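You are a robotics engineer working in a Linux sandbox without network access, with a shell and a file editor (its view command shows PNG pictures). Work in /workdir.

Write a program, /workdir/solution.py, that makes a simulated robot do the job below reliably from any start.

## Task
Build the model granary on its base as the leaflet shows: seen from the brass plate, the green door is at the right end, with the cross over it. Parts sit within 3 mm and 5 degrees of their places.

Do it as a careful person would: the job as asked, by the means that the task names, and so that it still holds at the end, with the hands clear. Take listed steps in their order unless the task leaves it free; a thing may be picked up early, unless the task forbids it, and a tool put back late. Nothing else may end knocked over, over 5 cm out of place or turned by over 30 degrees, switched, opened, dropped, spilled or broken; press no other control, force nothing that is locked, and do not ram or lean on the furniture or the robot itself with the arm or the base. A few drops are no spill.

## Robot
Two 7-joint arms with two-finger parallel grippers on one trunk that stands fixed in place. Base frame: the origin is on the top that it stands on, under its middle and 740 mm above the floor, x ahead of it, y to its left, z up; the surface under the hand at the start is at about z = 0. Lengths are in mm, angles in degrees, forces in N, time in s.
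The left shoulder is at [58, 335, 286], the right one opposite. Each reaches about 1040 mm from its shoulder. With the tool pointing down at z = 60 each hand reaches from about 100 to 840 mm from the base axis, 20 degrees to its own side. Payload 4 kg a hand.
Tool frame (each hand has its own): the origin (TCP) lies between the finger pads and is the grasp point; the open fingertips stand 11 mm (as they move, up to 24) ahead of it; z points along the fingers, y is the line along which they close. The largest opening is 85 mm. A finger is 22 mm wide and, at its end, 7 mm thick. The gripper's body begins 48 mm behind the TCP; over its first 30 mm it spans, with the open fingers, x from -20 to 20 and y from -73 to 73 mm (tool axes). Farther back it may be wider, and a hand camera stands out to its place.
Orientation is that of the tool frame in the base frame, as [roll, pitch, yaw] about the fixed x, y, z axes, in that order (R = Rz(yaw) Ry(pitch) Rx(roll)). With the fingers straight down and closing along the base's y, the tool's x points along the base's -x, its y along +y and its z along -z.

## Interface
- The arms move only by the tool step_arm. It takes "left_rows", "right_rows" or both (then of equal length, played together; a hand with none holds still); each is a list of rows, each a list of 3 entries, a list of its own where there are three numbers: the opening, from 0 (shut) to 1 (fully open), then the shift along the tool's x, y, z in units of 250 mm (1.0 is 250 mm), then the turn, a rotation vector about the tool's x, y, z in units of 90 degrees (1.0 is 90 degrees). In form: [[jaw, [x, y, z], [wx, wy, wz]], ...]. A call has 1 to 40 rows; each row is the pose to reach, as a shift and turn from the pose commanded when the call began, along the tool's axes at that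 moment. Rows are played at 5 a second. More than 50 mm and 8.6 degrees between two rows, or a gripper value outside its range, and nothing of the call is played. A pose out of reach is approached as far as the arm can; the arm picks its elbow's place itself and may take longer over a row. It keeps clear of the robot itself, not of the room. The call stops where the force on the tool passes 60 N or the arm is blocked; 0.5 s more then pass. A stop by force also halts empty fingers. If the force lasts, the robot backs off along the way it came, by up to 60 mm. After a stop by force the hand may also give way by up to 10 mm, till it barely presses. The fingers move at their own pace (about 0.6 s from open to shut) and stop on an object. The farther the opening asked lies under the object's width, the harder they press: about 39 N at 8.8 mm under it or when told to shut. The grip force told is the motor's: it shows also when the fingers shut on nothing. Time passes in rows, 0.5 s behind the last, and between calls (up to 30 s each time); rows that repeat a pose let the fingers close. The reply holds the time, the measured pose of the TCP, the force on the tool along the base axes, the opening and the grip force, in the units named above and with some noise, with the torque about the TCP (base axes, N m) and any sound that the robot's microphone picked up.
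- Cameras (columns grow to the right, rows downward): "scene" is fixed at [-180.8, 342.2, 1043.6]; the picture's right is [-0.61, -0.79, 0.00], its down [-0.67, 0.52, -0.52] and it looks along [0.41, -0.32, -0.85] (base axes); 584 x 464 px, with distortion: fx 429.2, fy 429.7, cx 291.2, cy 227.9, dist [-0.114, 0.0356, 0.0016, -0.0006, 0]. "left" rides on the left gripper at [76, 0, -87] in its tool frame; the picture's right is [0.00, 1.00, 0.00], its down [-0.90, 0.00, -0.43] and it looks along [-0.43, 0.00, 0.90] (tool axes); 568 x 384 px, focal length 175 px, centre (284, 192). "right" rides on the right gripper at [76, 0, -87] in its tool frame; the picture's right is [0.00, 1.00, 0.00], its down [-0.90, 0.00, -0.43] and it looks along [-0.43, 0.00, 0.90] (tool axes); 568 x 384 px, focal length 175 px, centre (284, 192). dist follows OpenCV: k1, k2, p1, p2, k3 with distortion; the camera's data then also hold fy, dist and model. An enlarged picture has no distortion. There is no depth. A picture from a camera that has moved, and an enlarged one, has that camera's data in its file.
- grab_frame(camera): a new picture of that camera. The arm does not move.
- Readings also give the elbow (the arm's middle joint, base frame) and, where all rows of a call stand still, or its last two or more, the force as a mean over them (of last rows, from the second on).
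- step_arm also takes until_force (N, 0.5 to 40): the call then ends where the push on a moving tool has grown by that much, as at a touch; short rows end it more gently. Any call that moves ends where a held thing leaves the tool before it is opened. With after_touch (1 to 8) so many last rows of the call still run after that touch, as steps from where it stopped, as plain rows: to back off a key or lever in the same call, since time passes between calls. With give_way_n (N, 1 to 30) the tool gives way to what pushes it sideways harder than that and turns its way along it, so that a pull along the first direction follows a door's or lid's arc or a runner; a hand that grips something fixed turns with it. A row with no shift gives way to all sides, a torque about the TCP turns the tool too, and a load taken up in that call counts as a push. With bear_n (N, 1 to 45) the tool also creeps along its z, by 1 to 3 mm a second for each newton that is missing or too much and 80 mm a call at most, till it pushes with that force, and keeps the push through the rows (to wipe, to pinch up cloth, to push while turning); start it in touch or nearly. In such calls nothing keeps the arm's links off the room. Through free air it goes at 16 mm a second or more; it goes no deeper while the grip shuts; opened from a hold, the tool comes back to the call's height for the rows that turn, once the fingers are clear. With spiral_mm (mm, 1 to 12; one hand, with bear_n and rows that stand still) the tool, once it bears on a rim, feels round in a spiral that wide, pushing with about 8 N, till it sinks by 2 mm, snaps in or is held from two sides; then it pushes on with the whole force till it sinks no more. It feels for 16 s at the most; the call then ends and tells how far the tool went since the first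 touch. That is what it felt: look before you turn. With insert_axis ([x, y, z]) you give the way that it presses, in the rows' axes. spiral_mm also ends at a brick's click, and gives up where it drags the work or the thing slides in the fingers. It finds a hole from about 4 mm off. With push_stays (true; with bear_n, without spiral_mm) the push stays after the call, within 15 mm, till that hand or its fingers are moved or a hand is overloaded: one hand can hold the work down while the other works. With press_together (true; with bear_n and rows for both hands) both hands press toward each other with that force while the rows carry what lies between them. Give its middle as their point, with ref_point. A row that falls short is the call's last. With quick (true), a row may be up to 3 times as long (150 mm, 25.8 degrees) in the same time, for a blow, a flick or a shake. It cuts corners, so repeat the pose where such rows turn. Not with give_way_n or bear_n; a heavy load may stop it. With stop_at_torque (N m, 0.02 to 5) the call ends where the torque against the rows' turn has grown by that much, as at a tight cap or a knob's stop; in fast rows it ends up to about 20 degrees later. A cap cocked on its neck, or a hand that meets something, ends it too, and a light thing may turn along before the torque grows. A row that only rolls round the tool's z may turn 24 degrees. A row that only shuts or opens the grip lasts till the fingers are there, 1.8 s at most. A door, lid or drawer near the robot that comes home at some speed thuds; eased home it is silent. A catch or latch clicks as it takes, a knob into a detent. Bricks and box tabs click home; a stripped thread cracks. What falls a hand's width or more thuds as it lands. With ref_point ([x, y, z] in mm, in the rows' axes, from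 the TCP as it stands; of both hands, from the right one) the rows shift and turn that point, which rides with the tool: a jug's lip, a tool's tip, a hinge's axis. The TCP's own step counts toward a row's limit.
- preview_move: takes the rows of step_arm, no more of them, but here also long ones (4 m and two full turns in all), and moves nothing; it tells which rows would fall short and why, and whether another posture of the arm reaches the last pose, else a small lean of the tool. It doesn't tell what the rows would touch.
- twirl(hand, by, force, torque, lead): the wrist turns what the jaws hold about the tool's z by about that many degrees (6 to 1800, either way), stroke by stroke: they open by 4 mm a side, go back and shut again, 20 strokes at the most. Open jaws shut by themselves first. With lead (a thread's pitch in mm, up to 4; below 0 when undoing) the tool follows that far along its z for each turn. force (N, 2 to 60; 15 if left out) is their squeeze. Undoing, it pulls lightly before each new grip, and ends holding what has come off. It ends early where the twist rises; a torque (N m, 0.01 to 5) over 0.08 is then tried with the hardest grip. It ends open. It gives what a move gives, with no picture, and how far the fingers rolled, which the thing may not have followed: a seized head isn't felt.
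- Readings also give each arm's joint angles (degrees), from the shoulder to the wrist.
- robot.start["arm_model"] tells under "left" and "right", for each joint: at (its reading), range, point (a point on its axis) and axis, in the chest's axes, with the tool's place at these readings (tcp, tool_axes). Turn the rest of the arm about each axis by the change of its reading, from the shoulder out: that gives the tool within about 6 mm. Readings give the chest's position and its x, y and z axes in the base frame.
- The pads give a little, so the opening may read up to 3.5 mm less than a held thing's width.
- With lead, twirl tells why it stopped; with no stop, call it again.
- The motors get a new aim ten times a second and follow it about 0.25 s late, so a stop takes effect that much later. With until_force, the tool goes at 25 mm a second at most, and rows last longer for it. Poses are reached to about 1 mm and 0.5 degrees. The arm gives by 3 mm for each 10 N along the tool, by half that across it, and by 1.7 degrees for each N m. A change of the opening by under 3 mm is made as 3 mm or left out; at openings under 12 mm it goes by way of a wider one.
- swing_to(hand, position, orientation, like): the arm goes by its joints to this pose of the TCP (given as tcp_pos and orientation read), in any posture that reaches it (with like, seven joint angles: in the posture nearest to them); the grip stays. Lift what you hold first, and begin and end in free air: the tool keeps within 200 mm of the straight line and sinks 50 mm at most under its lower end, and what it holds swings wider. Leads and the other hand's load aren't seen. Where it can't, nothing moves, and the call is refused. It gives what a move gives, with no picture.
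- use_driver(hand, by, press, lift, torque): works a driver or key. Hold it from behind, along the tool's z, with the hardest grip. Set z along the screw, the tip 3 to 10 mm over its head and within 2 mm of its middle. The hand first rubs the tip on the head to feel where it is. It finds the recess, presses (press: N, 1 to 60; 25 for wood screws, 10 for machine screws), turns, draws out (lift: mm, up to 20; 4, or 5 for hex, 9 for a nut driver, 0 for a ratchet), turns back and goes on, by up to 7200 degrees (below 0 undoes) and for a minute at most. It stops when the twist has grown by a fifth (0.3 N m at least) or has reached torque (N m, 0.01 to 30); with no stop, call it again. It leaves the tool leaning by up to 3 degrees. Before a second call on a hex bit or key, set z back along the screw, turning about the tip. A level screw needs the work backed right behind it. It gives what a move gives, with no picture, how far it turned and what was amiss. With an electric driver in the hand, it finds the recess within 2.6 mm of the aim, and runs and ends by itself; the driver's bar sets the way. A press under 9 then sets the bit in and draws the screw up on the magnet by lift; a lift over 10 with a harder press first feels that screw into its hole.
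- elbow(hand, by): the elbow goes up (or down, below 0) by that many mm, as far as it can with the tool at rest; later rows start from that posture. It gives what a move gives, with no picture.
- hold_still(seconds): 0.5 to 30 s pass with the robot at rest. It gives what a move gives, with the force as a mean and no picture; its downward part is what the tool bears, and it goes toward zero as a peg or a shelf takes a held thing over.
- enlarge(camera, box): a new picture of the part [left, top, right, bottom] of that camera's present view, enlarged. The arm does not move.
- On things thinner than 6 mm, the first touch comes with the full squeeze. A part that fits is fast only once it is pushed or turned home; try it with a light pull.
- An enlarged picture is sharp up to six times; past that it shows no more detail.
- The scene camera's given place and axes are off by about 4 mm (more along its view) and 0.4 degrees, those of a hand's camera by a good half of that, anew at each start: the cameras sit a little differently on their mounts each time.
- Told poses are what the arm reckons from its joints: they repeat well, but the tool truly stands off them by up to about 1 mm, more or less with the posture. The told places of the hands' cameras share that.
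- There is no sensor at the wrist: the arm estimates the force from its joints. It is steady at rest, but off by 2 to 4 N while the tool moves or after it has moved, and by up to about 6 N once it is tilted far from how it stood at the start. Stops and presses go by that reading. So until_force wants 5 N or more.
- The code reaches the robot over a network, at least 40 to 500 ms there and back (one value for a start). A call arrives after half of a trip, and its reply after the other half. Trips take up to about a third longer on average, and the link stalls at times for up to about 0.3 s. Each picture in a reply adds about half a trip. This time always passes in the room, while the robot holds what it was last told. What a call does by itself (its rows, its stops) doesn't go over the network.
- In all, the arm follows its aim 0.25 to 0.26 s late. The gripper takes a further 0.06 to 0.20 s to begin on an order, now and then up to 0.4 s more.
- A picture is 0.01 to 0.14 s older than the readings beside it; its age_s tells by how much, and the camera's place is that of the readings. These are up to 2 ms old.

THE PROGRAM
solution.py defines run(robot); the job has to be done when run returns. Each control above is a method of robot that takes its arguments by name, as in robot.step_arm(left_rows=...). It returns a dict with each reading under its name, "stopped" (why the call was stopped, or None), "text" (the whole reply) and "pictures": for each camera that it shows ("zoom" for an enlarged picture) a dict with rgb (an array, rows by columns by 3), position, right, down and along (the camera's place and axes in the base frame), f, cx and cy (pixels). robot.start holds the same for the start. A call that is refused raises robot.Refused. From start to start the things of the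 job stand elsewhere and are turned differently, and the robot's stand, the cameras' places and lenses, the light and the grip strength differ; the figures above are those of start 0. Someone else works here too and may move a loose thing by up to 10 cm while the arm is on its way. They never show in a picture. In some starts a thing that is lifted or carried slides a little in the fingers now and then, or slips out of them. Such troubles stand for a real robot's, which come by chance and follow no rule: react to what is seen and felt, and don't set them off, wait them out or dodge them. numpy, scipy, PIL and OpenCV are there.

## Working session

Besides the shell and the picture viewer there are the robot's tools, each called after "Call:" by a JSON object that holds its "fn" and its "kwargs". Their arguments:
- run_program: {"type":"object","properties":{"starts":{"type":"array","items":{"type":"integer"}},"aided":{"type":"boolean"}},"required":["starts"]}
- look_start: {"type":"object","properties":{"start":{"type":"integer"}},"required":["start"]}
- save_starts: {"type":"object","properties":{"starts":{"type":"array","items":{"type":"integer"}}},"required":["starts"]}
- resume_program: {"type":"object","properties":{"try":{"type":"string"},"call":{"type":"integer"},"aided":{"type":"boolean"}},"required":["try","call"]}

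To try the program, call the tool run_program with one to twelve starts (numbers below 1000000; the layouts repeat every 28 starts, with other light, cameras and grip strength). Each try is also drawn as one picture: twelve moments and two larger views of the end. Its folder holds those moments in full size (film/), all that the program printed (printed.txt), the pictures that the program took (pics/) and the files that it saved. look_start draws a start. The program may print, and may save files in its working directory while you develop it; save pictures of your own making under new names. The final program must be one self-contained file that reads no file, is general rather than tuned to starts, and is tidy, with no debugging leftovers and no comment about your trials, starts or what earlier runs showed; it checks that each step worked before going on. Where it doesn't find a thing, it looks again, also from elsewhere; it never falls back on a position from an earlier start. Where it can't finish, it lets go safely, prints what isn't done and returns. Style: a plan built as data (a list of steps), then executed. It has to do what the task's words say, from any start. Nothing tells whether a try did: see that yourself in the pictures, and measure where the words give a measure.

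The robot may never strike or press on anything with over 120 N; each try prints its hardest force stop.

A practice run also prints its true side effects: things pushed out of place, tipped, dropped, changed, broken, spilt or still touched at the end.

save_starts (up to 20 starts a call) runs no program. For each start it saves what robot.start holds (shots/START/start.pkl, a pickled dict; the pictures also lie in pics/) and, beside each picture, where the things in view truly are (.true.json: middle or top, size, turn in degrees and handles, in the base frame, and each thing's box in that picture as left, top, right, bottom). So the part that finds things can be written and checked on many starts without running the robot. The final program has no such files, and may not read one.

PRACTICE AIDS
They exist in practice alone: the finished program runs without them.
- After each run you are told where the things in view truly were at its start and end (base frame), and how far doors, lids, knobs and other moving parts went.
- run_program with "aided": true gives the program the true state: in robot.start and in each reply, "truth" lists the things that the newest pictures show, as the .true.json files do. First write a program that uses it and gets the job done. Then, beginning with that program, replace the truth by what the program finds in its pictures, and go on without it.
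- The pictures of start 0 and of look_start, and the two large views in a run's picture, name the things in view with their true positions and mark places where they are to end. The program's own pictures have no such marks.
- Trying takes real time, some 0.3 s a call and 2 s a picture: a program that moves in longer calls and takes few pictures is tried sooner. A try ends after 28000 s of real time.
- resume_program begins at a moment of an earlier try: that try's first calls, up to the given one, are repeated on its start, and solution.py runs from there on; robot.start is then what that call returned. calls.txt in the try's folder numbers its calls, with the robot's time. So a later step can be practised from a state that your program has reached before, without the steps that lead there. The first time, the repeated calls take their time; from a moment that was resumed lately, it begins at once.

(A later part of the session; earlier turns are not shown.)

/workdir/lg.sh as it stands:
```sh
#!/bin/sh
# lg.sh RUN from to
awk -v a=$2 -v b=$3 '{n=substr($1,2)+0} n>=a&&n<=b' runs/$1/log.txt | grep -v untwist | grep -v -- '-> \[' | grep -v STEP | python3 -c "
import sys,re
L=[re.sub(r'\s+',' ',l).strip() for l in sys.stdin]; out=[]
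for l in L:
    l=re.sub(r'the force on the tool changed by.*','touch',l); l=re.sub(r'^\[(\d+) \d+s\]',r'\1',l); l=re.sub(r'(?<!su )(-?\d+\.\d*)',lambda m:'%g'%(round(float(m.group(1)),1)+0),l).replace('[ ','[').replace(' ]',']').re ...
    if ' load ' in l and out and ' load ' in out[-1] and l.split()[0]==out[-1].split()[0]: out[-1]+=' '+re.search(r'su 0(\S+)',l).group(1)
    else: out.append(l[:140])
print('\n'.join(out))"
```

Call:
{"fn": "run_program", "kwargs": {"starts": [0,1,3,4,6,8,9,10,11,12,14,15], "aided": true}}

```text
start 0: the program ran to its end; ended at 1237 s after 961 calls; force stops 0; side effects: none; picture: runs/027_start0/film.png
truly, at the start (base frame, mm): granary base middle [363.0, -229.0, 11.0], turned -79.0 degrees; granary pillar middle [488.0, 283.0, 39.0], turned 127.0 degrees; pillar capstone middle [379.0, -24.0, 6.0], turned -75.0 degrees; granary pillar middle [445.0, 216.0, 39.0], turned 11.0 degrees; pillar capstone middle [106.0, 88.0, 6.0], turned -123.0 degrees; granary pillar middle [159.0, -126.0, 39.0], turned 101.0 degrees; pillar capstone middle [261.0, 164.0, 6.0], turned -109.0 degrees; granary pillar middle [209.0, -108.0, 39.0], turned 5.0 degrees; pillar capstone middle [381.0, 266.0, 6.0], turned 114.0 degrees; granary pillar middle [370.0, 34.0, 39.0], turned 52.0 degrees; pillar capstone middle [346.0, 172.0, 6.0], turned 77.0 degrees; granary pillar middle [215.0, -262.0, 39.0], turned 179.0 degrees; pillar capstone middle [193.0, 309.0, 6.0], turned 24.0 degrees; granary floor middle [243.0, -530.0, 19.0], turned 25.0 degrees; door gable middle [478.0, -477.0, 59.0], turned 86.0 degrees; plain gable middle [474.0, -532.0, 59.0], turned -94.0 degrees
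truly, at the end (base frame, mm): granary base middle [363.0, -229.0, 11.0], turned -79.0 degrees; granary pillar middle [350.0, -311.0, 50.0], turned -169.0 degrees; pillar capstone middle [321.0, -156.0, 73.0], turned 41.0 degrees; granary pillar middle [407.0, -299.0, 50.0], turned 11.0 degrees; pillar capstone middle [393.0, -224.0, 73.0], turned 98.0 degrees; granary pillar middle [321.0, -157.0, 50.0], turned -79.0 degrees; pillar capstone middle [349.0, -311.0, 73.0], turned 155.0 degrees; granary pillar middle [378.0, -147.0, 50.0], turned -79.0 degrees; pillar capstone middle [378.0, -146.0, 73.0], turned 165.0 degrees; granary pillar middle [335.0, -234.0, 50.0], turned -169.0 degrees; pillar capstone middle [407.0, -300.0, 73.0], turned -25.0 degrees; granary floor middle [365.0, -229.0, 97.0], turned -79.0 degrees; door gable middle [385.0, -331.0, 133.0], turned -79.0 degrees; plain gable middle [346.0, -127.0, 133.0], turned 101.0 degrees; roof cross middle [557.0, -268.0, 30.0], turned 13.0 degrees; roof pinnacle middle [681.0, -646.0, 27.0], turned -17.0 degrees
built 15 t 1237 187:pillar 4: pillar does not sit in fingers as it should | 189:pillar 4: pillar slip | 251:pillar 4: pillar is not where it was | 357:pillar 5: pillar slip | 766:door gable: door gable slip | 868:front wall: wall slip | 905:front wall: wall slip | 940:front wall: wall slip | 959:Stopped: no way is left for front wall.  Not done: front wal

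start 1: the program ran to its end; ended at 1258 s after 928 calls; force stops 0; side effects: none; picture: runs/027_start1/film.png
truly, at the start (base frame, mm): granary base middle [215.0, -184.0, 11.0], turned -90.0 degrees; granary pillar middle [246.0, 438.0, 39.0], turned -46.0 degrees; pillar capstone middle [363.0, -87.0, 6.0], turned -143.0 degrees; granary pillar middle [341.0, -164.0, 39.0], turned 14.0 degrees; pillar capstone middle [343.0, 68.0, 6.0], turned -17.0 degrees; granary pillar middle [450.0, 35.0, 39.0], turned 97.0 degrees; pillar capstone middle [83.0, 229.0, 6.0], turned -89.0 degrees; granary pillar middle [7.0, 182.0, 39.0], turned -142.0 degrees; pillar capstone middle [300.0, 199.0, 6.0], turned 113.0 degrees; granary pillar middle [433.0, -64.0, 39.0], turned -142.0 degrees; pillar capstone middle [357.0, 396.0, 6.0], turned 156.0 degrees; granary pillar middle [141.0, 411.0, 39.0], turned 80.0 degrees; pillar capstone middle [258.0, 266.0, 6.0], turned 22.0 degrees; granary floor middle [252.0, -508.0, 19.0], turned -75.0 degrees; door gable middle [467.0, -346.0, 59.0], turned 101.0 degrees; plain gable middle [478.0, -401.0, 59.0], turned -79.0 degrees
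truly, at the end (base frame, mm): granary base middle [215.0, -184.0, 11.0], turned -90.0 degrees; granary pillar middle [245.0, -262.0, 50.0], turned 90.0 degrees; pillar capstone middle [186.0, -107.0, 73.0], turned 6.0 degrees; granary pillar middle [187.0, -106.0, 50.0], turned -90.0 degrees; pillar capstone middle [245.0, -106.0, 73.0], turned -35.0 degrees; granary pillar middle [187.0, -184.0, 50.0], turned 90.0 degrees; granary pillar middle [244.0, -185.0, 50.0], turned -90.0 degrees; pillar capstone middle [186.0, -185.0, 73.0], turned -64.0 degrees; granary pillar middle [244.0, -106.0, 50.0], turned 90.0 degrees; pillar capstone middle [245.0, -262.0, 73.0], turned 64.0 degrees; granary pillar middle [186.0, -262.0, 50.0], turned 90.0 degrees; pillar capstone middle [186.0, -261.0, 73.0], turned -39.0 degrees; granary floor middle [215.0, -185.0, 97.0], turned 90.0 degrees; door gable middle [215.0, -289.0, 133.0], turned -90.0 degrees; plain gable middle [215.0, -81.0, 133.0], turned 90.0 degrees; roof cross middle [394.0, -180.0, 30.0], turned -73.0 degrees
built 16 t 1258 350:capstone 2: capstone slip | 444:capstone 3: capstone slip | 519:capstone 4: capstone slip | 564:capstone 4: capstone slip | 684:capstone 6: capstone slip | 864:front wall: wall slip | 923:back wall: wall cannot be moved | 923:Stopped: no way is left for back wall.  Not done: back wall,

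start 3: the program ran to its end; ended at 1278 s after 993 calls; force stops 0; side effects: none; picture: runs/027_start3/film.png
truly, at the start (base frame, mm): granary base middle [335.0, 65.0, 11.0], turned -17.0 degrees; granary pillar middle [239.0, 644.0, 39.0], turned -105.0 degrees; pillar capstone middle [212.0, 312.0, 6.0], turned 84.0 degrees; granary pillar middle [210.0, 241.0, 39.0], turned -150.0 degrees; pillar capstone middle [420.0, 696.0, 6.0], turned 161.0 degrees; granary pillar middle [386.0, 288.0, 39.0], turned 166.0 degrees; pillar capstone middle [292.0, 641.0, 6.0], turned -91.0 degrees; granary pillar middle [164.0, 167.0, 39.0], turned 91.0 degrees; pillar capstone middle [421.0, 382.0, 6.0], turned 162.0 degrees; granary pillar middle [332.0, 226.0, 39.0], turned 65.0 degrees; pillar capstone middle [452.0, 499.0, 6.0], turned 134.0 degrees; granary pillar middle [200.0, 573.0, 39.0], turned 119.0 degrees; pillar capstone middle [448.0, 585.0, 6.0], turned -158.0 degrees; granary floor middle [110.0, -136.0, 19.0], turned -111.0 degrees; door gable middle [352.0, -143.0, 59.0], turned 80.0 degrees; plain gable middle [342.0, -198.0, 59.0], turned -100.0 degrees
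truly, at the end (base frame, mm): granary base middle [335.0, 65.0, 11.0], turned -17.0 degrees; granary pillar middle [419.0, 69.0, 50.0], turned 163.0 degrees; pillar capstone middle [252.0, 62.0, 73.0], turned 21.0 degrees; granary pillar middle [326.0, 37.0, 50.0], turned 163.0 degrees; pillar capstone middle [419.0, 70.0, 73.0], turned 9.0 degrees; granary pillar middle [344.0, 93.0, 50.0], turned -17.0 degrees; pillar capstone middle [401.0, 14.0, 73.0], turned -48.0 degrees; granary pillar middle [252.0, 61.0, 50.0], turned 163.0 degrees; pillar capstone middle [270.0, 117.0, 73.0], turned 80.0 degrees; granary pillar middle [270.0, 116.0, 50.0], turned 73.0 degrees; pillar capstone middle [327.0, 37.0, 73.0], turned -149.0 degrees; granary pillar middle [401.0, 14.0, 50.0], turned -17.0 degrees; pillar capstone middle [344.0, 93.0, 73.0], turned 35.0 degrees; granary floor middle [335.0, 64.0, 97.0], turned -18.0 degrees; door gable middle [434.0, 33.0, 133.0], turned -18.0 degrees; plain gable middle [115.0, -235.0, 8.0], turned 11.0 degrees
built 14 t 1278 175:pillar 3: pillar slip | 391:capstone 2: capstone slip | 469:capstone 3: capstone slip | 580:capstone 5: capstone slip | 790:plain gable: plain gable slip | 943:plain gable: plain gable is nowhere to be seen | 943:plain gable: plain gable has not been found | 989:plain gable: plain gable cannot be moved | 989:Stopped: no way is left for plain gable.  Not done: plain ga

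start 4: the program ran to its end; ended at 1271 s after 978 calls; force stops 0; side effects: none; picture: runs/027_start4/film.png
truly, at the start (base frame, mm): granary base middle [354.0, -98.0, 11.0], turned -79.0 degrees; granary pillar middle [278.0, 55.0, 39.0], turned -77.0 degrees; pillar capstone middle [274.0, 484.0, 6.0], turned -136.0 degrees; granary pillar middle [121.0, 112.0, 39.0], turned 163.0 degrees; pillar capstone middle [198.0, -63.0, 6.0], turned -131.0 degrees; granary pillar middle [377.0, 154.0, 39.0], turned -105.0 degrees; pillar capstone middle [39.0, 161.0, 6.0], turned 153.0 degrees; granary pillar middle [507.0, 12.0, 39.0], turned -94.0 degrees; pillar capstone middle [516.0, 449.0, 6.0], turned 138.0 degrees; granary pillar middle [204.0, -175.0, 39.0], turned -110.0 degrees; pillar capstone middle [359.0, 392.0, 6.0], turned 31.0 degrees; granary pillar middle [494.0, -93.0, 39.0], turned -32.0 degrees; pillar capstone middle [269.0, 337.0, 6.0], turned -95.0 degrees; granary floor middle [268.0, -343.0, 19.0], turned 7.0 degrees; door gable middle [499.0, -312.0, 59.0], turned 108.0 degrees; plain gable middle [517.0, -365.0, 59.0], turned -72.0 degrees
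truly, at the end (base frame, mm): granary base middle [354.0, -98.0, 11.0], turned -79.0 degrees; granary pillar middle [311.0, -28.0, 50.0], turned 101.0 degrees; pillar capstone middle [398.0, -170.0, 73.0], turned 97.0 degrees; granary pillar middle [398.0, -170.0, 50.0], turned 11.0 degrees; pillar capstone middle [311.0, -28.0, 73.0], turned 60.0 degrees; granary pillar middle [341.0, -180.0, 50.0], turned 101.0 degrees; granary pillar middle [368.0, -16.0, 50.0], turned 101.0 degrees; pillar capstone middle [341.0, -180.0, 73.0], turned 122.0 degrees; granary pillar middle [326.0, -104.0, 50.0], turned -169.0 degrees; pillar capstone middle [383.0, -93.0, 73.0], turned 166.0 degrees; granary pillar middle [383.0, -93.0, 50.0], turned -170.0 degrees; pillar capstone middle [368.0, -16.0, 73.0], turned -115.0 degrees; granary floor middle [355.0, -99.0, 97.0], turned 101.0 degrees; door gable middle [374.0, -201.0, 133.0], turned -79.0 degrees; plain gable middle [335.0, 3.0, 133.0], turned 101.0 degrees; roof cross middle [436.0, -15.0, 7.0], turned -122.0 degrees
built 18 t 1271 197:pillar 4: pillar slip | 536:capstone 6: capstone slip | 612:floor: floor slip | 716:plain gable: plain gable slip | 859:back wall: wall slip | 974:cross: cross cannot be moved | 974:Stopped: no way is left for cross.  Not done: cross, pinnacl

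start 6: the program ran to its end; ended at 1177 s after 889 calls; force stops 0; side effects: none; picture: runs/027_start6/film.png
truly, at the start (base frame, mm): granary base middle [283.0, 110.0, 11.0], turned 111.0 degrees; granary pillar middle [478.0, 170.0, 39.0], turned -163.0 degrees; pillar capstone middle [203.0, 371.0, 6.0], turned 61.0 degrees; granary pillar middle [266.0, 402.0, 39.0], turned 86.0 degrees; pillar capstone middle [384.0, 693.0, 6.0], turned 139.0 degrees; granary pillar middle [526.0, 541.0, 39.0], turned 145.0 degrees; pillar capstone middle [446.0, 342.0, 6.0], turned 118.0 degrees; granary pillar middle [391.0, 502.0, 39.0], turned -155.0 degrees; pillar capstone middle [255.0, 474.0, 6.0], turned 61.0 degrees; granary pillar middle [243.0, 603.0, 39.0], turned 141.0 degrees; pillar capstone middle [473.0, 471.0, 6.0], turned -169.0 degrees; granary pillar middle [439.0, 42.0, 39.0], turned -5.0 degrees; pillar capstone middle [640.0, 542.0, 6.0], turned -144.0 degrees; granary floor middle [195.0, -193.0, 19.0], turned -108.0 degrees; door gable middle [368.0, -179.0, 59.0], turned 76.0 degrees; plain gable middle [355.0, -233.0, 59.0], turned -104.0 degrees
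truly, at the end (base frame, mm): granary base middle [283.0, 110.0, 11.0], turned 111.0 degrees; granary pillar middle [283.0, 26.0, 50.0], turned -69.0 degrees; pillar capstone middle [283.0, 26.0, 73.0], turned 22.0 degrees; granary pillar middle [309.0, 120.0, 50.0], turned 21.0 degrees; pillar capstone middle [228.0, 172.0, 73.0], turned 25.0 degrees; granary pillar middle [228.0, 172.0, 50.0], turned 111.0 degrees; pillar capstone middle [337.0, 47.0, 73.0], turned -131.0 degrees; granary pillar middle [256.0, 100.0, 50.0], turned 111.0 degrees; pillar capstone middle [309.0, 119.0, 73.0], turned -8.0 degrees; granary pillar middle [282.0, 193.0, 50.0], turned 21.0 degrees; pillar capstone middle [256.0, 99.0, 73.0], turned -88.0 degrees; granary pillar middle [337.0, 48.0, 50.0], turned 111.0 degrees; pillar capstone middle [283.0, 192.0, 73.0], turned -1.0 degrees; granary floor middle [283.0, 111.0, 97.0], turned 111.0 degrees; door gable middle [247.0, 208.0, 133.0], turned 111.0 degrees; plain gable middle [321.0, 14.0, 133.0], turned -70.0 degrees
built 16 t 1177 541:floor: floor does not go in | 697:back wall: wall slip | 746:back wall: wall does not go in | 765:back wall: wall does not go in | 782:back wall: wall does not go in | 799:back wall: wall does not go in | 825:back wall: wall does not sit in fingers as it should | 851:back wall: wall does not sit in fingers as it should | 877:back wall: wall does not sit in fingers as it should | 877:Stopped: no way is left for back wall.  Not done: back wall,

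start 8: the program ran to its end; ended at 1929 s after 1399 calls; force stops 0; side effects: none; picture: runs/027_start8/film.png
truly, at the start (base frame, mm): granary base middle [316.0, 85.0, 11.0], turned 4.0 degrees; granary pillar middle [587.0, 562.0, 39.0], turned 152.0 degrees; pillar capstone middle [406.0, 231.0, 6.0], turned 81.0 degrees; granary pillar middle [387.0, 318.0, 39.0], turned 25.0 degrees; pillar capstone middle [173.0, 615.0, 6.0], turned 116.0 degrees; granary pillar middle [128.0, 164.0, 39.0], turned -37.0 degrees; pillar capstone middle [421.0, 621.0, 6.0], turned -17.0 degrees; granary pillar middle [662.0, 463.0, 39.0], turned 12.0 degrees; pillar capstone middle [273.0, 533.0, 6.0], turned -19.0 degrees; granary pillar middle [395.0, 429.0, 39.0], turned -22.0 degrees; pillar capstone middle [446.0, 376.0, 6.0], turned -22.0 degrees; granary pillar middle [189.0, 307.0, 39.0], turned -24.0 degrees; pillar capstone middle [503.0, 542.0, 6.0], turned 9.0 degrees; granary floor middle [173.0, -135.0, 19.0], turned -18.0 degrees; door gable middle [373.0, -168.0, 59.0], turned 76.0 degrees; plain gable middle [360.0, -223.0, 59.0], turned -104.0 degrees
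truly, at the end (base frame, mm): granary base middle [316.0, 85.0, 11.0], turned 4.0 degrees; granary pillar middle [392.0, 119.0, 50.0], turned -87.0 degrees; pillar capstone middle [240.0, 51.0, 73.0], turned -171.0 degrees; granary pillar middle [318.0, 57.0, 50.0], turned -177.0 degrees; pillar capstone middle [392.0, 118.0, 73.0], turned 75.0 degrees; granary pillar middle [240.0, 52.0, 50.0], turned -86.0 degrees; pillar capstone middle [396.0, 61.0, 73.0], turned -128.0 degrees; granary pillar middle [396.0, 61.0, 50.0], turned -86.0 degrees; pillar capstone middle [318.0, 56.0, 73.0], turned -95.0 degrees; granary pillar middle [315.0, 115.0, 50.0], turned -176.0 degrees; pillar capstone middle [236.0, 110.0, 73.0], turned 10.0 degrees; granary pillar middle [236.0, 110.0, 50.0], turned -85.0 degrees; pillar capstone middle [315.0, 114.0, 73.0], turned 149.0 degrees; granary floor middle [317.0, 86.0, 97.0], turned -177.0 degrees; door gable middle [421.0, 92.0, 133.0], turned 3.0 degrees; plain gable middle [213.0, 80.0, 133.0], turned -177.0 degrees
built 20 t 1929 r does not go in | 643:floor: floor does not go in | 654:floor: floor does not go in | 664:floor: base is not where it was | 706:floor: floor does not go in | 842:front wall: wall slip | 882:front wall: wall slip | 921:front wall: left arm finds no way to [555. 147. 292.] | 1002:back wall: wall does not go in | 1018:back wall: wall does not go in | 1101:roof: left arm finds no way to [548. 321. 103.] | 1139:roof: roof slip | 1224:cross: cross slip | 1296:cross: left arm finds no way to [481. -26.  63.] | 1385:centring roof: left arm finds no way to [317.  87. 304.] | 1394:The granary is built.

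start 9: the program ran to its end; ended at 1523 s after 984 calls; force stops 0; side effects: none; picture: runs/027_start9/film.png
truly, at the start (base frame, mm): granary base middle [392.0, -279.0, 11.0], turned -89.0 degrees; granary pillar middle [259.0, -260.0, 39.0], turned -91.0 degrees; pillar capstone middle [401.0, 159.0, 6.0], turned 17.0 degrees; granary pillar middle [379.0, 44.0, 39.0], turned -44.0 degrees; pillar capstone middle [137.0, 72.0, 6.0], turned 129.0 degrees; granary pillar middle [184.0, -261.0, 39.0], turned 140.0 degrees; pillar capstone middle [327.0, 261.0, 6.0], turned -139.0 degrees; granary pillar middle [401.0, -58.0, 39.0], turned 167.0 degrees; pillar capstone middle [290.0, 142.0, 6.0], turned 74.0 degrees; granary pillar middle [398.0, -108.0, 39.0], turned -41.0 degrees; pillar capstone middle [113.0, 166.0, 6.0], turned -131.0 degrees; granary pillar middle [373.0, -11.0, 39.0], turned -62.0 degrees; pillar capstone middle [514.0, 178.0, 6.0], turned 77.0 degrees; granary floor middle [117.0, -509.0, 19.0], turned -144.0 degrees; door gable middle [395.0, -559.0, 59.0], turned 110.0 degrees; plain gable middle [414.0, -612.0, 59.0], turned -70.0 degrees
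truly, at the end (base frame, mm): granary base middle [392.0, -279.0, 11.0], turned -89.0 degrees; granary pillar middle [363.0, -280.0, 50.0], turned -89.0 degrees; pillar capstone middle [421.0, -201.0, 73.0], turned -147.0 degrees; granary pillar middle [423.0, -356.0, 50.0], turned -179.0 degrees; pillar capstone middle [423.0, -356.0, 73.0], turned 42.0 degrees; granary pillar middle [420.0, -201.0, 50.0], turned 1.0 degrees; pillar capstone middle [361.0, -201.0, 73.0], turned -29.0 degrees; granary pillar middle [361.0, -201.0, 50.0], turned 1.0 degrees; granary pillar middle [365.0, -357.0, 50.0], turned -89.0 degrees; pillar capstone middle [421.0, -278.0, 73.0], turned 94.0 degrees; granary floor middle [392.0, -279.0, 97.0], turned -89.0 degrees; door gable middle [394.0, -383.0, 133.0], turned -89.0 degrees; plain gable middle [390.0, -175.0, 133.0], turned 91.0 degrees; roof cross middle [394.0, -383.0, 227.0], turned -89.0 degrees; roof pinnacle middle [390.0, -176.0, 224.0], turned -89.0 degrees; slatted wall middle [354.0, -281.0, 124.0], turned -89.0 degrees
built 20 t 1522 537:door gable: door gable slip | 872:pinnacle: pinnacle does not go in | 883:pinnacle: pinnacle does not go in | 901:pinnacle: pinnacle does not go in | 917:pinnacle: pinnacle does not go in | 979:The granary is built.

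start 10: the program ran to its end; ended at 895 s after 724 calls; force stops 3, the hardest at 72 N; side effects: none; picture: runs/027_start10/film.png
truly, at the start (base frame, mm): granary base middle [366.0, -205.0, 11.0], turned -80.0 degrees; granary pillar middle [448.0, 71.0, 39.0], turned -83.0 degrees; pillar capstone middle [164.0, 229.0, 6.0], turned -114.0 degrees; granary pillar middle [342.0, -65.0, 29.0], turned 100.0 degrees; pillar capstone middle [153.0, -12.0, 6.0], turned 105.0 degrees; granary pillar middle [376.0, 75.0, 39.0], turned -152.0 degrees; pillar capstone middle [187.0, -120.0, 6.0], turned -150.0 degrees; granary pillar middle [525.0, -166.0, 39.0], turned -52.0 degrees; pillar capstone middle [382.0, 203.0, 6.0], turned -179.0 degrees; granary pillar middle [229.0, -262.0, 39.0], turned 116.0 degrees; pillar capstone middle [275.0, 264.0, 6.0], turned -149.0 degrees; granary pillar middle [247.0, 141.0, 39.0], turned -137.0 degrees; pillar capstone middle [501.0, -6.0, 6.0], turned 169.0 degrees; granary floor middle [380.0, -511.0, 19.0], turned -80.0 degrees; door gable middle [520.0, -464.0, 59.0], turned 97.0 degrees; plain gable middle [527.0, -520.0, 59.0], turned -83.0 degrees
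truly, at the end (base frame, mm): granary base middle [366.0, -205.0, 11.0], turned -80.0 degrees; granary pillar middle [352.0, -287.0, 51.0], turned 100.0 degrees; pillar capstone middle [352.0, -287.0, 74.0], turned 165.0 degrees; granary pillar middle [324.0, -134.0, 51.0], turned 10.0 degrees; pillar capstone middle [338.0, -210.0, 74.0], turned 120.0 degrees; granary pillar middle [395.0, -199.0, 51.0], turned 100.0 degrees; pillar capstone middle [324.0, -133.0, 74.0], turned -175.0 degrees; granary pillar middle [381.0, -123.0, 51.0], turned -170.0 degrees; pillar capstone middle [395.0, -200.0, 74.0], turned 87.0 degrees; granary pillar middle [338.0, -210.0, 51.0], turned 100.0 degrees; pillar capstone middle [408.0, -277.0, 74.0], turned 100.0 degrees; granary pillar middle [408.0, -276.0, 51.0], turned 10.0 degrees; pillar capstone middle [380.0, -123.0, 74.0], turned -168.0 degrees; granary floor middle [362.0, -685.0, 19.0], turned 180.0 degrees; door gable middle [520.0, -464.0, 59.0], turned 97.0 degrees; plain gable middle [527.0, -520.0, 59.0], turned -83.0 degrees
built 12 t 894 363:capstone 3: capstone slip | 591:floor: floor does not go in | 602:floor: floor does not go in | 613:floor: floor does not go in | 624:floor: floor does not go in | 665:floor: floor does not go in | 682:floor: floor does not go in | 697:floor: floor does not go in | 712:floor: floor does not go in | 712:Stopped: no way is left for floor.  Not done: floor, door ga

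start 11: the program ran to its end; ended at 1788 s after 1178 calls; force stops 0; side effects: none; picture: runs/027_start11/film.png
truly, at the start (base frame, mm): granary base middle [279.0, -260.0, 11.0], turned -80.0 degrees; granary pillar middle [305.0, 170.0, 39.0], turned 62.0 degrees; pillar capstone middle [20.0, -207.0, 6.0], turned -5.0 degrees; granary pillar middle [310.0, 45.0, 39.0], turned -25.0 degrees; pillar capstone middle [11.0, 142.0, 6.0], turned 23.0 degrees; granary pillar middle [305.0, -75.0, 39.0], turned -92.0 degrees; pillar capstone middle [239.0, 165.0, 6.0], turned 109.0 degrees; granary pillar middle [141.0, 110.0, 39.0], turned 174.0 degrees; pillar capstone middle [444.0, 217.0, 6.0], turned 69.0 degrees; pillar capstone middle [-26.0, -82.0, 6.0], turned -87.0 degrees; granary pillar middle [324.0, 274.0, 39.0], turned -41.0 degrees; pillar capstone middle [213.0, 285.0, 6.0], turned 61.0 degrees; granary floor middle [250.0, -543.0, 19.0], turned -81.0 degrees; door gable middle [384.0, -506.0, 59.0], turned 82.0 degrees; plain gable middle [376.0, -561.0, 59.0], turned -98.0 degrees; roof cross middle [454.0, -168.0, 30.0], turned -153.0 degrees
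truly, at the end (base frame, mm): granary base middle [279.0, -260.0, 11.0], turned -80.0 degrees; granary pillar middle [321.0, -331.0, 50.0], turned 12.0 degrees; granary pillar middle [250.0, -265.0, 50.0], turned -79.0 degrees; granary pillar middle [293.0, -178.0, 50.0], turned 100.0 degrees; pillar capstone middle [250.0, -265.0, 73.0], turned 60.0 degrees; pillar capstone middle [306.0, -254.0, 73.0], turned 111.0 degrees; granary pillar middle [236.0, -189.0, 50.0], turned 100.0 degrees; granary pillar middle [264.0, -341.0, 50.0], turned 100.0 degrees; pillar capstone middle [321.0, -331.0, 73.0], turned 58.0 degrees; granary floor middle [279.0, -260.0, 97.0], turned 100.0 degrees; door gable middle [297.0, -363.0, 133.0], turned -80.0 degrees; plain gable middle [260.0, -159.0, 133.0], turned 100.0 degrees; roof cross middle [297.0, -363.0, 227.0], turned 101.0 degrees; roof pinnacle middle [260.0, -158.0, 224.0], turned -80.0 degrees; slatted wall middle [242.0, -267.0, 124.0], turned 100.0 degrees; granary roof middle [278.0, -261.0, 178.0], turned -80.0 degrees
built 20 t 1788 234:pillar 5: pillar slip | 269:pillar 5: pillar does not sit in fingers as it should | 338:pillar 6: pillar does not sit in fingers as it should | 363:pillar 6: pillar is not where it was | 501:capstone 2: capstone slip | 545:capstone 2: capstone is not where it was | 816:plain gable: plain gable does not sit in fingers as it shoul | 822:plain gable: plain gable slip | 1001:back wall: wall does not go in | 1115:pinnacle: pinnacle slip | 1173:The granary is built.

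start 12: the program ran to its end; ended at 1261 s after 1044 calls; force stops 0; side effects: none; picture: runs/027_start12/film.png
truly, at the start (base frame, mm): granary base middle [323.0, 216.0, 11.0], turned -95.0 degrees; granary pillar middle [215.0, 682.0, 39.0], turned 17.0 degrees; pillar capstone middle [449.0, 643.0, 6.0], turned 12.0 degrees; granary pillar middle [160.0, 220.0, 39.0], turned -46.0 degrees; pillar capstone middle [177.0, 618.0, 6.0], turned 30.0 degrees; granary pillar middle [192.0, 520.0, 39.0], turned -130.0 degrees; pillar capstone middle [355.0, 607.0, 6.0], turned 18.0 degrees; granary pillar middle [452.0, 538.0, 39.0], turned 5.0 degrees; pillar capstone middle [359.0, 692.0, 6.0], turned -86.0 degrees; granary pillar middle [235.0, 356.0, 39.0], turned 167.0 degrees; pillar capstone middle [452.0, 329.0, 6.0], turned 52.0 degrees; granary pillar middle [292.0, 579.0, 39.0], turned -30.0 degrees; pillar capstone middle [484.0, 765.0, 6.0], turned -7.0 degrees; granary floor middle [201.0, 19.0, 19.0], turned 177.0 degrees; door gable middle [376.0, -90.0, 59.0], turned 79.0 degrees; plain gable middle [365.0, -145.0, 59.0], turned -101.0 degrees
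truly, at the end (base frame, mm): granary base middle [323.0, 216.0, 11.0], turned -95.0 degrees; granary pillar middle [345.0, 136.0, 50.0], turned -95.0 degrees; pillar capstone middle [352.0, 214.0, 73.0], turned 27.0 degrees; granary pillar middle [359.0, 292.0, 50.0], turned -4.0 degrees; pillar capstone middle [295.0, 219.0, 73.0], turned -50.0 degrees; granary pillar middle [294.0, 219.0, 50.0], turned 176.0 degrees; pillar capstone middle [359.0, 291.0, 73.0], turned 117.0 degrees; granary pillar middle [353.0, 214.0, 50.0], turned 86.0 degrees; pillar capstone middle [288.0, 141.0, 73.0], turned 55.0 degrees; granary pillar middle [301.0, 296.0, 50.0], turned 176.0 degrees; pillar capstone middle [301.0, 297.0, 73.0], turned 135.0 degrees; granary pillar middle [288.0, 141.0, 50.0], turned -5.0 degrees; pillar capstone middle [345.0, 136.0, 73.0], turned 63.0 degrees; granary floor middle [323.0, 216.0, 97.0], turned -94.0 degrees; door gable middle [315.0, 112.0, 133.0], turned -94.0 degrees; plain gable middle [331.0, 320.0, 133.0], turned 86.0 degrees
built 17 t 1261 223:pillar 5: pillar slip | 418:capstone 4: capstone slip | 488:capstone 5: capstone slip | 625:door gable: door gable slip | 701:plain gable: plain gable slip | 869:roof: roof slip | 920:roof: roof does not go in | 934:roof: roof does not go in | 947:roof: roof does not go in | 962:roof: roof does not go in | 1003:roof: roof does not go in | 1018:roof: roof does not go in | 1032:roof: roof does not go in | 1032:Stopped: no way is left for roof.  Not done: roof, cross, pi

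start 14: the program ran to its end; ended at 1213 s after 973 calls; force stops 0; side effects: none; picture: runs/027_start14/film.png
truly, at the start (base frame, mm): granary base middle [310.0, -311.0, 11.0], turned 14.0 degrees; granary pillar middle [376.0, -58.0, 39.0], turned -74.0 degrees; pillar capstone middle [207.0, -127.0, 6.0], turned 96.0 degrees; granary pillar middle [531.0, -157.0, 39.0], turned -76.0 degrees; pillar capstone middle [80.0, 110.0, 6.0], turned -108.0 degrees; granary pillar middle [274.0, -127.0, 39.0], turned -122.0 degrees; pillar capstone middle [152.0, 181.0, 6.0], turned -84.0 degrees; granary pillar middle [346.0, 46.0, 39.0], turned 173.0 degrees; pillar capstone middle [323.0, 256.0, 6.0], turned 64.0 degrees; granary pillar middle [27.0, -106.0, 39.0], turned 5.0 degrees; pillar capstone middle [419.0, 265.0, 6.0], turned 71.0 degrees; granary pillar middle [421.0, -108.0, 39.0], turned 109.0 degrees; pillar capstone middle [341.0, 111.0, 6.0], turned 117.0 degrees; granary floor middle [239.0, -612.0, 19.0], turned 73.0 degrees; door gable middle [478.0, -458.0, 59.0], turned 80.0 degrees; plain gable middle [468.0, -514.0, 59.0], turned -100.0 degrees
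truly, at the end (base frame, mm): granary base middle [310.0, -311.0, 11.0], turned 14.0 degrees; granary pillar middle [304.0, -281.0, 50.0], turned 14.0 degrees; pillar capstone middle [242.0, -357.0, 73.0], turned 36.0 degrees; granary pillar middle [317.0, -338.0, 50.0], turned -76.0 degrees; granary pillar middle [242.0, -356.0, 50.0], turned -166.0 degrees; pillar capstone middle [304.0, -281.0, 73.0], turned 45.0 degrees; granary pillar middle [393.0, -320.0, 50.0], turned -167.0 degrees; pillar capstone middle [393.0, -319.0, 73.0], turned -102.0 degrees; granary pillar middle [380.0, -264.0, 50.0], turned -166.0 degrees; pillar capstone middle [380.0, -264.0, 73.0], turned -156.0 degrees; granary pillar middle [228.0, -300.0, 50.0], turned 104.0 degrees; pillar capstone middle [227.0, -300.0, 73.0], turned 138.0 degrees; granary floor middle [310.0, -310.0, 97.0], turned -167.0 degrees; door gable middle [411.0, -286.0, 133.0], turned 14.0 degrees; plain gable middle [210.0, -335.0, 133.0], turned -166.0 degrees; roof cross middle [412.0, -285.0, 227.0], turned -167.0 degrees
built 20 t 1212 271:pillar 6: pillar does not go in | 282:pillar 6: pillar does not go in | 355:capstone 2: capstone is not where it was | 473:capstone 4: capstone slip | 807:roof: roof slip | 913:pinnacle: pinnacle slip | 970:The granary is built.

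start 15: the program ran to its end; ended at 1724 s after 1044 calls; force stops 0; side effects: none; picture: runs/027_start15/film.png
truly, at the start (base frame, mm): granary base middle [334.0, 31.0, 11.0], turned -95.0 degrees; granary pillar middle [537.0, 62.0, 39.0], turned 29.0 degrees; pillar capstone middle [576.0, 461.0, 6.0], turned -15.0 degrees; granary pillar middle [299.0, 607.0, 39.0], turned 129.0 degrees; pillar capstone middle [546.0, 559.0, 6.0], turned 47.0 degrees; granary pillar middle [501.0, -32.0, 39.0], turned -147.0 degrees; pillar capstone middle [232.0, 410.0, 6.0], turned 65.0 degrees; granary pillar middle [167.0, 32.0, 39.0], turned -48.0 degrees; granary pillar middle [413.0, 290.0, 39.0], turned -74.0 degrees; pillar capstone middle [247.0, 495.0, 6.0], turned 47.0 degrees; granary pillar middle [148.0, 365.0, 39.0], turned 136.0 degrees; pillar capstone middle [302.0, 405.0, 6.0], turned 159.0 degrees; granary floor middle [145.0, -174.0, 19.0], turned -180.0 degrees; door gable middle [403.0, -205.0, 59.0], turned 85.0 degrees; plain gable middle [397.0, -261.0, 59.0], turned -95.0 degrees; roof cross middle [316.0, -168.0, 30.0], turned 158.0 degrees
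truly, at the end (base frame, mm): granary base middle [334.0, 31.0, 11.0], turned -95.0 degrees; granary pillar middle [371.0, 106.0, 50.0], turned 175.0 degrees; pillar capstone middle [300.0, -45.0, 73.0], turned 116.0 degrees; granary pillar middle [300.0, -45.0, 50.0], turned -5.0 degrees; pillar capstone middle [357.0, -50.0, 73.0], turned 148.0 degrees; granary pillar middle [306.0, 34.0, 50.0], turned 85.0 degrees; pillar capstone middle [306.0, 35.0, 73.0], turned -14.0 degrees; granary pillar middle [313.0, 112.0, 50.0], turned 175.0 degrees; granary pillar middle [357.0, -49.0, 50.0], turned -5.0 degrees; pillar capstone middle [363.0, 28.0, 73.0], turned -34.0 degrees; pillar capstone middle [371.0, 105.0, 73.0], turned -163.0 degrees; granary floor middle [335.0, 31.0, 97.0], turned 86.0 degrees; plain gable middle [343.0, 134.0, 133.0], turned 86.0 degrees; roof cross middle [328.0, -72.0, 227.0], turned -95.0 degrees; roof pinnacle middle [533.0, -128.0, 7.0], turned -15.0 degrees; granary roof middle [335.0, 31.0, 178.0], turned 86.0 degrees
built 19 t 1724 214:pillar 4: pillar slip | 356:pillar 6: pillar slip | 631:floor: floor slip | 920:cross: cross slip | 1000:pinnacle: pinnacle slip | 1036:pinnacle: pinnacle cannot be moved | 1036:Stopped: no way is left for pinnacle.  Not done: pinnacle, c
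```

```bash
cd /workdir; export OMP_NUM_THREADS=1
./lg.sh 027_start10 566 604 | cut -c1-125; grep -n 'STOP' runs/027_start10/log.txt | grep -v 'changed by as' | cut -c1-170; grep 'placed' runs/027_start10/log.txt | sed 's/.*placed//; s/off.*in base//' | tr '\n' ' '
```

```text
570 fit#215 measure floor [-0.1 0.6 0.3 0 0 -0.1] su 0.89 n 506
574 home_in err [0.6 -0.3 0 0 -0.1 0.2]
575 descend short 0 err [0 -0.3 0.3 0 -0.1 0.2] F [-0.6 -0.3 0.6]
576 jaw 15 -> 26.9 31N F [-0.7 0 0.3]
579 fit#216 sight_whole floor [-0.2 0 0.1 0 0 -0.1] su 0.87 n 195
579 fit#217 sight_whole floor [-0.2 -0.1 9.7 -0.1 0 -0.1] su 0.85 n 195
579 fit#218 sight_whole floor [0 0 0.1 0 0 0] su 0.02 n 199
579 fit#219 sight_whole floor [-0.2 0 0 -0.1 0.1 -0.1] su 0.87 n 195
579 fit#220 sight_whole floor [-0.2 0 3.6 -0.4 0 -0.2] su 0.86 n 194
586 fit#221 measure base [6 5.6 -2.1 0 0 0.2] su 0.91 n 41
587 fit#222 sight_whole floor [-0.1 0 -0.1 0 0 0] su 0.81 n 195
587 fit#223 sight_whole floor [0.1 0 9.4 -0.1 0 0] su 0.79 n 195
587 fit#224 sight_whole floor [0 0.2 -1.1 0 0 0] su 0.19 n 194
587 fit#225 sight_whole floor [-0.1 0 -0.2 0 0 0] su 0.81 n 194
587 fit#226 sight_whole floor [0 0 3.3 -0.3 -0.1 0] su 0.80 n 194
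588 home_in err [-0.2 0.1 -0.2 0 0.3 -0.1]
589 step_arm STOP stopped in row 5 (right hand): touch
589 descend short 12.9 err [0.3 0.1 12.9 0.2 0 0.3] F [0.3 -0.3 -2.1]
590 fit#227 sight_whole floor [-0.4 -0.3 0.1 0 0.1 -0.1] su 0.83 n 195
590 fit#228 sight_whole floor [-0.3 -0.4 9.7 -0.1 0.1 -0.1] su 0.82 n 195
590 fit#229 sight_whole floor [0.1 0 -0.6 0 0 -0.1] su 0.17 n 195
590 fit#230 sight_whole floor [-0.4 -0.3 -0.3 -0.3 0.1 -0.1] su 0.84 n 195
590 fit#231 sight_whole floor [-0.3 -0.4 3.2 -0.6 0 -0.1] su 0.83 n 195
591 PRINT floor: the floor does not go in
597 fit#232 measure base [5.7 5.5 -2 0 0 -0.2] su 0.84 n 41
598 fit#233 sight_whole floor [-0.1 0.1 0 0 0 0.1] su 0.81 n 195
598 fit#234 sight_whole floor [0 0.1 9.6 -0.1 0 0.1] su 0.80 n 195
598 fit#235 sight_whole floor [0 0.2 -0.9 0 0 0] su 0.17 n 194
598 fit#236 sight_whole floor [-0.2 0.1 -0.3 -0.3 0 0.1] su 0.81 n 195
598 fit#237 sight_whole floor [-0.1 0.1 3.2 -0.6 -0.1 0.1] su 0.81 n 194
599 home_in err [-0.2 -0.1 1.8 -0.3 0.1 0]
600 step_arm STOP stopped in row 4 (right hand): touch
600 descend short 15.2 err [-0.5 -0.3 15.2 -0.3 0.2 0] F [-0.5 0.9 -2.3]
601 fit#238 sight_whole floor [-0.3 0.5 -0.4 0 0 0] su 0.82 n 195
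601 fit#239 sight_whole floor [-0.2 0.4 9.1 0 0 -0.1] su 0.79 n 195
601 fit#240 sight_whole floor [0 0.3 -2 0 0 0] su 0.19 n 201
601 fit#241 sight_whole floor [-0.3 0.5 -0.1 0.3 -0.1 0] su 0.82 n 195
601 fit#242 sight_whole floor [-0.3 0.5 3.4 -0.1 -0.1 0] su 0.82 n 194
602 PRINT floor: the floor does not go in
232:[363 430s]    step_arm STOP the held thing left the tool []
497:[679 847s]    step_arm STOP stopped in row 1 (right hand): the force on the tool passed its limit at 68 N (the readings are from after the []
514:[693 858s]    step_arm STOP stopped in row 2 (right hand): the force on the tool passed its limit at 72 N (the readings are from after the []
531:[707 869s]    step_arm STOP stopped in row 2 (right hand): the force on the tool passed its limit at 66 N (the readings are from after the []
 pillar 1  [-78.74 -29.78  13.01]  pillar 2  [-78.5   29.34  13.23]  pillar 3  [  0.09 -29.38  12.06]  pillar 4  [-0.11 28.88 11.75]  pillar 5  [ 77.87 -28.97  11.81]  pillar 6  [77.44 29.29 12.37]  capstone 1  [-76.71 -28.81  69.28]  capstone 2  [-76.62  28.65  70.07]  capstone 3  [  0.99 -28.45  68.88]  capstone 4  [ 1.66 29.44 68.93]  capstone 5  [ 78.84 -29.35  69.07]  capstone 6  [78.01 29.1  70.08] 
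```

```bash
cd /workdir; ls; wc -l src/*.py; ls runs | tail -30; cat lg.sh
```

```text
bak
build.sh
core.py
dev.py
devlog.py
devtail.py
dg.py
e1.py
e10.py
e11.py
e12.py
e13.py
e2.py
e3.py
e4.py
e5.py
e6.py
e7.py
e8.py
e9.py
ed.py
emb.py
ev.py
fake.py
geo.py
inj.py
lay
lay2
lg.sh
lib0.py
m1.py
m2.py
m3.py
m4.py
m5.py
map.py
mk.sh
mklay.py
mont.py
mountL0.pkl
mountR0.pkl
pics
reg.py
res.py
rs.py
runs
sf.py
shots
sim.py
solution.py
src
start0
t1.py
t10.py
t11.py
t12.py
t13.py
t14.py
t15.py
t16.py
t2.py
t20.py
t21.py
t3.py
t30.py
t31.py
t32.py
t33.py
t34.py
t35.py
t36.py
t37.py
t38.py
t39.py
t4.py
t40.py
t41.py
t42.py
t43.py
t44.py
t5.py
t50.py
t51.py
t52.py
t53.py
t54.py
t55.py
t56.py
t57.py
t6.py
t7.py
t8.py
t9.py
th.py
ts.py
v
   232 src/a_geom.py
    30 src/b_grip.py
   128 src/c_parts.py
   210 src/d_fit.py
    48 src/e_table.py
   213 src/f_arm.py
   247 src/g_find.py
   362 src/h_cell.py
   267 src/i_plan.py
    37 src/j_steps.py
   267 src/k_build.py
   201 src/l_run.py
  2242 total
020_start0
021_start0
022_start0
023_start13
023_start2
023_start20
023_start21
023_start22
023_start23
023_start24
023_start25
023_start26
023_start27
023_start5
023_start7
024_start27
025_start27
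026_start20
027_start0
027_start1
027_start10
027_start11
027_start12
027_start14
027_start15
027_start3
027_start4
027_start6
027_start8
027_start9
#!/bin/sh
# lg.sh RUN from to
awk -v a=$2 -v b=$3 '{n=substr($1,2)+0} n>=a&&n<=b' runs/$1/log.txt | grep -v untwist | grep -v -- '-> \[' | grep -v STEP | python3 -c "
import sys,re
L=[re.sub(r'\s+',' ',l).strip() for l in sys.stdin]; out=[]
for l in L:
    l=re.sub(r'the force on the tool changed by.*','touch',l); l=re.sub(r'^\[(\d+) \d+s\]',r'\1',l); l=re.sub(r'(?<!su )(-?\d+\.\d*)',lambda m:'%g'%(round(float(m.group(1)),1)+0),l).replace('[ ','[').replace(' ]',']').replace('measure_load','load').replace(' moved','')
    if ' load ' in l and out and ' load ' in out[-1] and l.split()[0]==out[-1].split()[0]: out[-1]+=' '+re.search(r'su 0(\S+)',l).group(1)
    else: out.append(l[:140])
print('\n'.join(out))"
```

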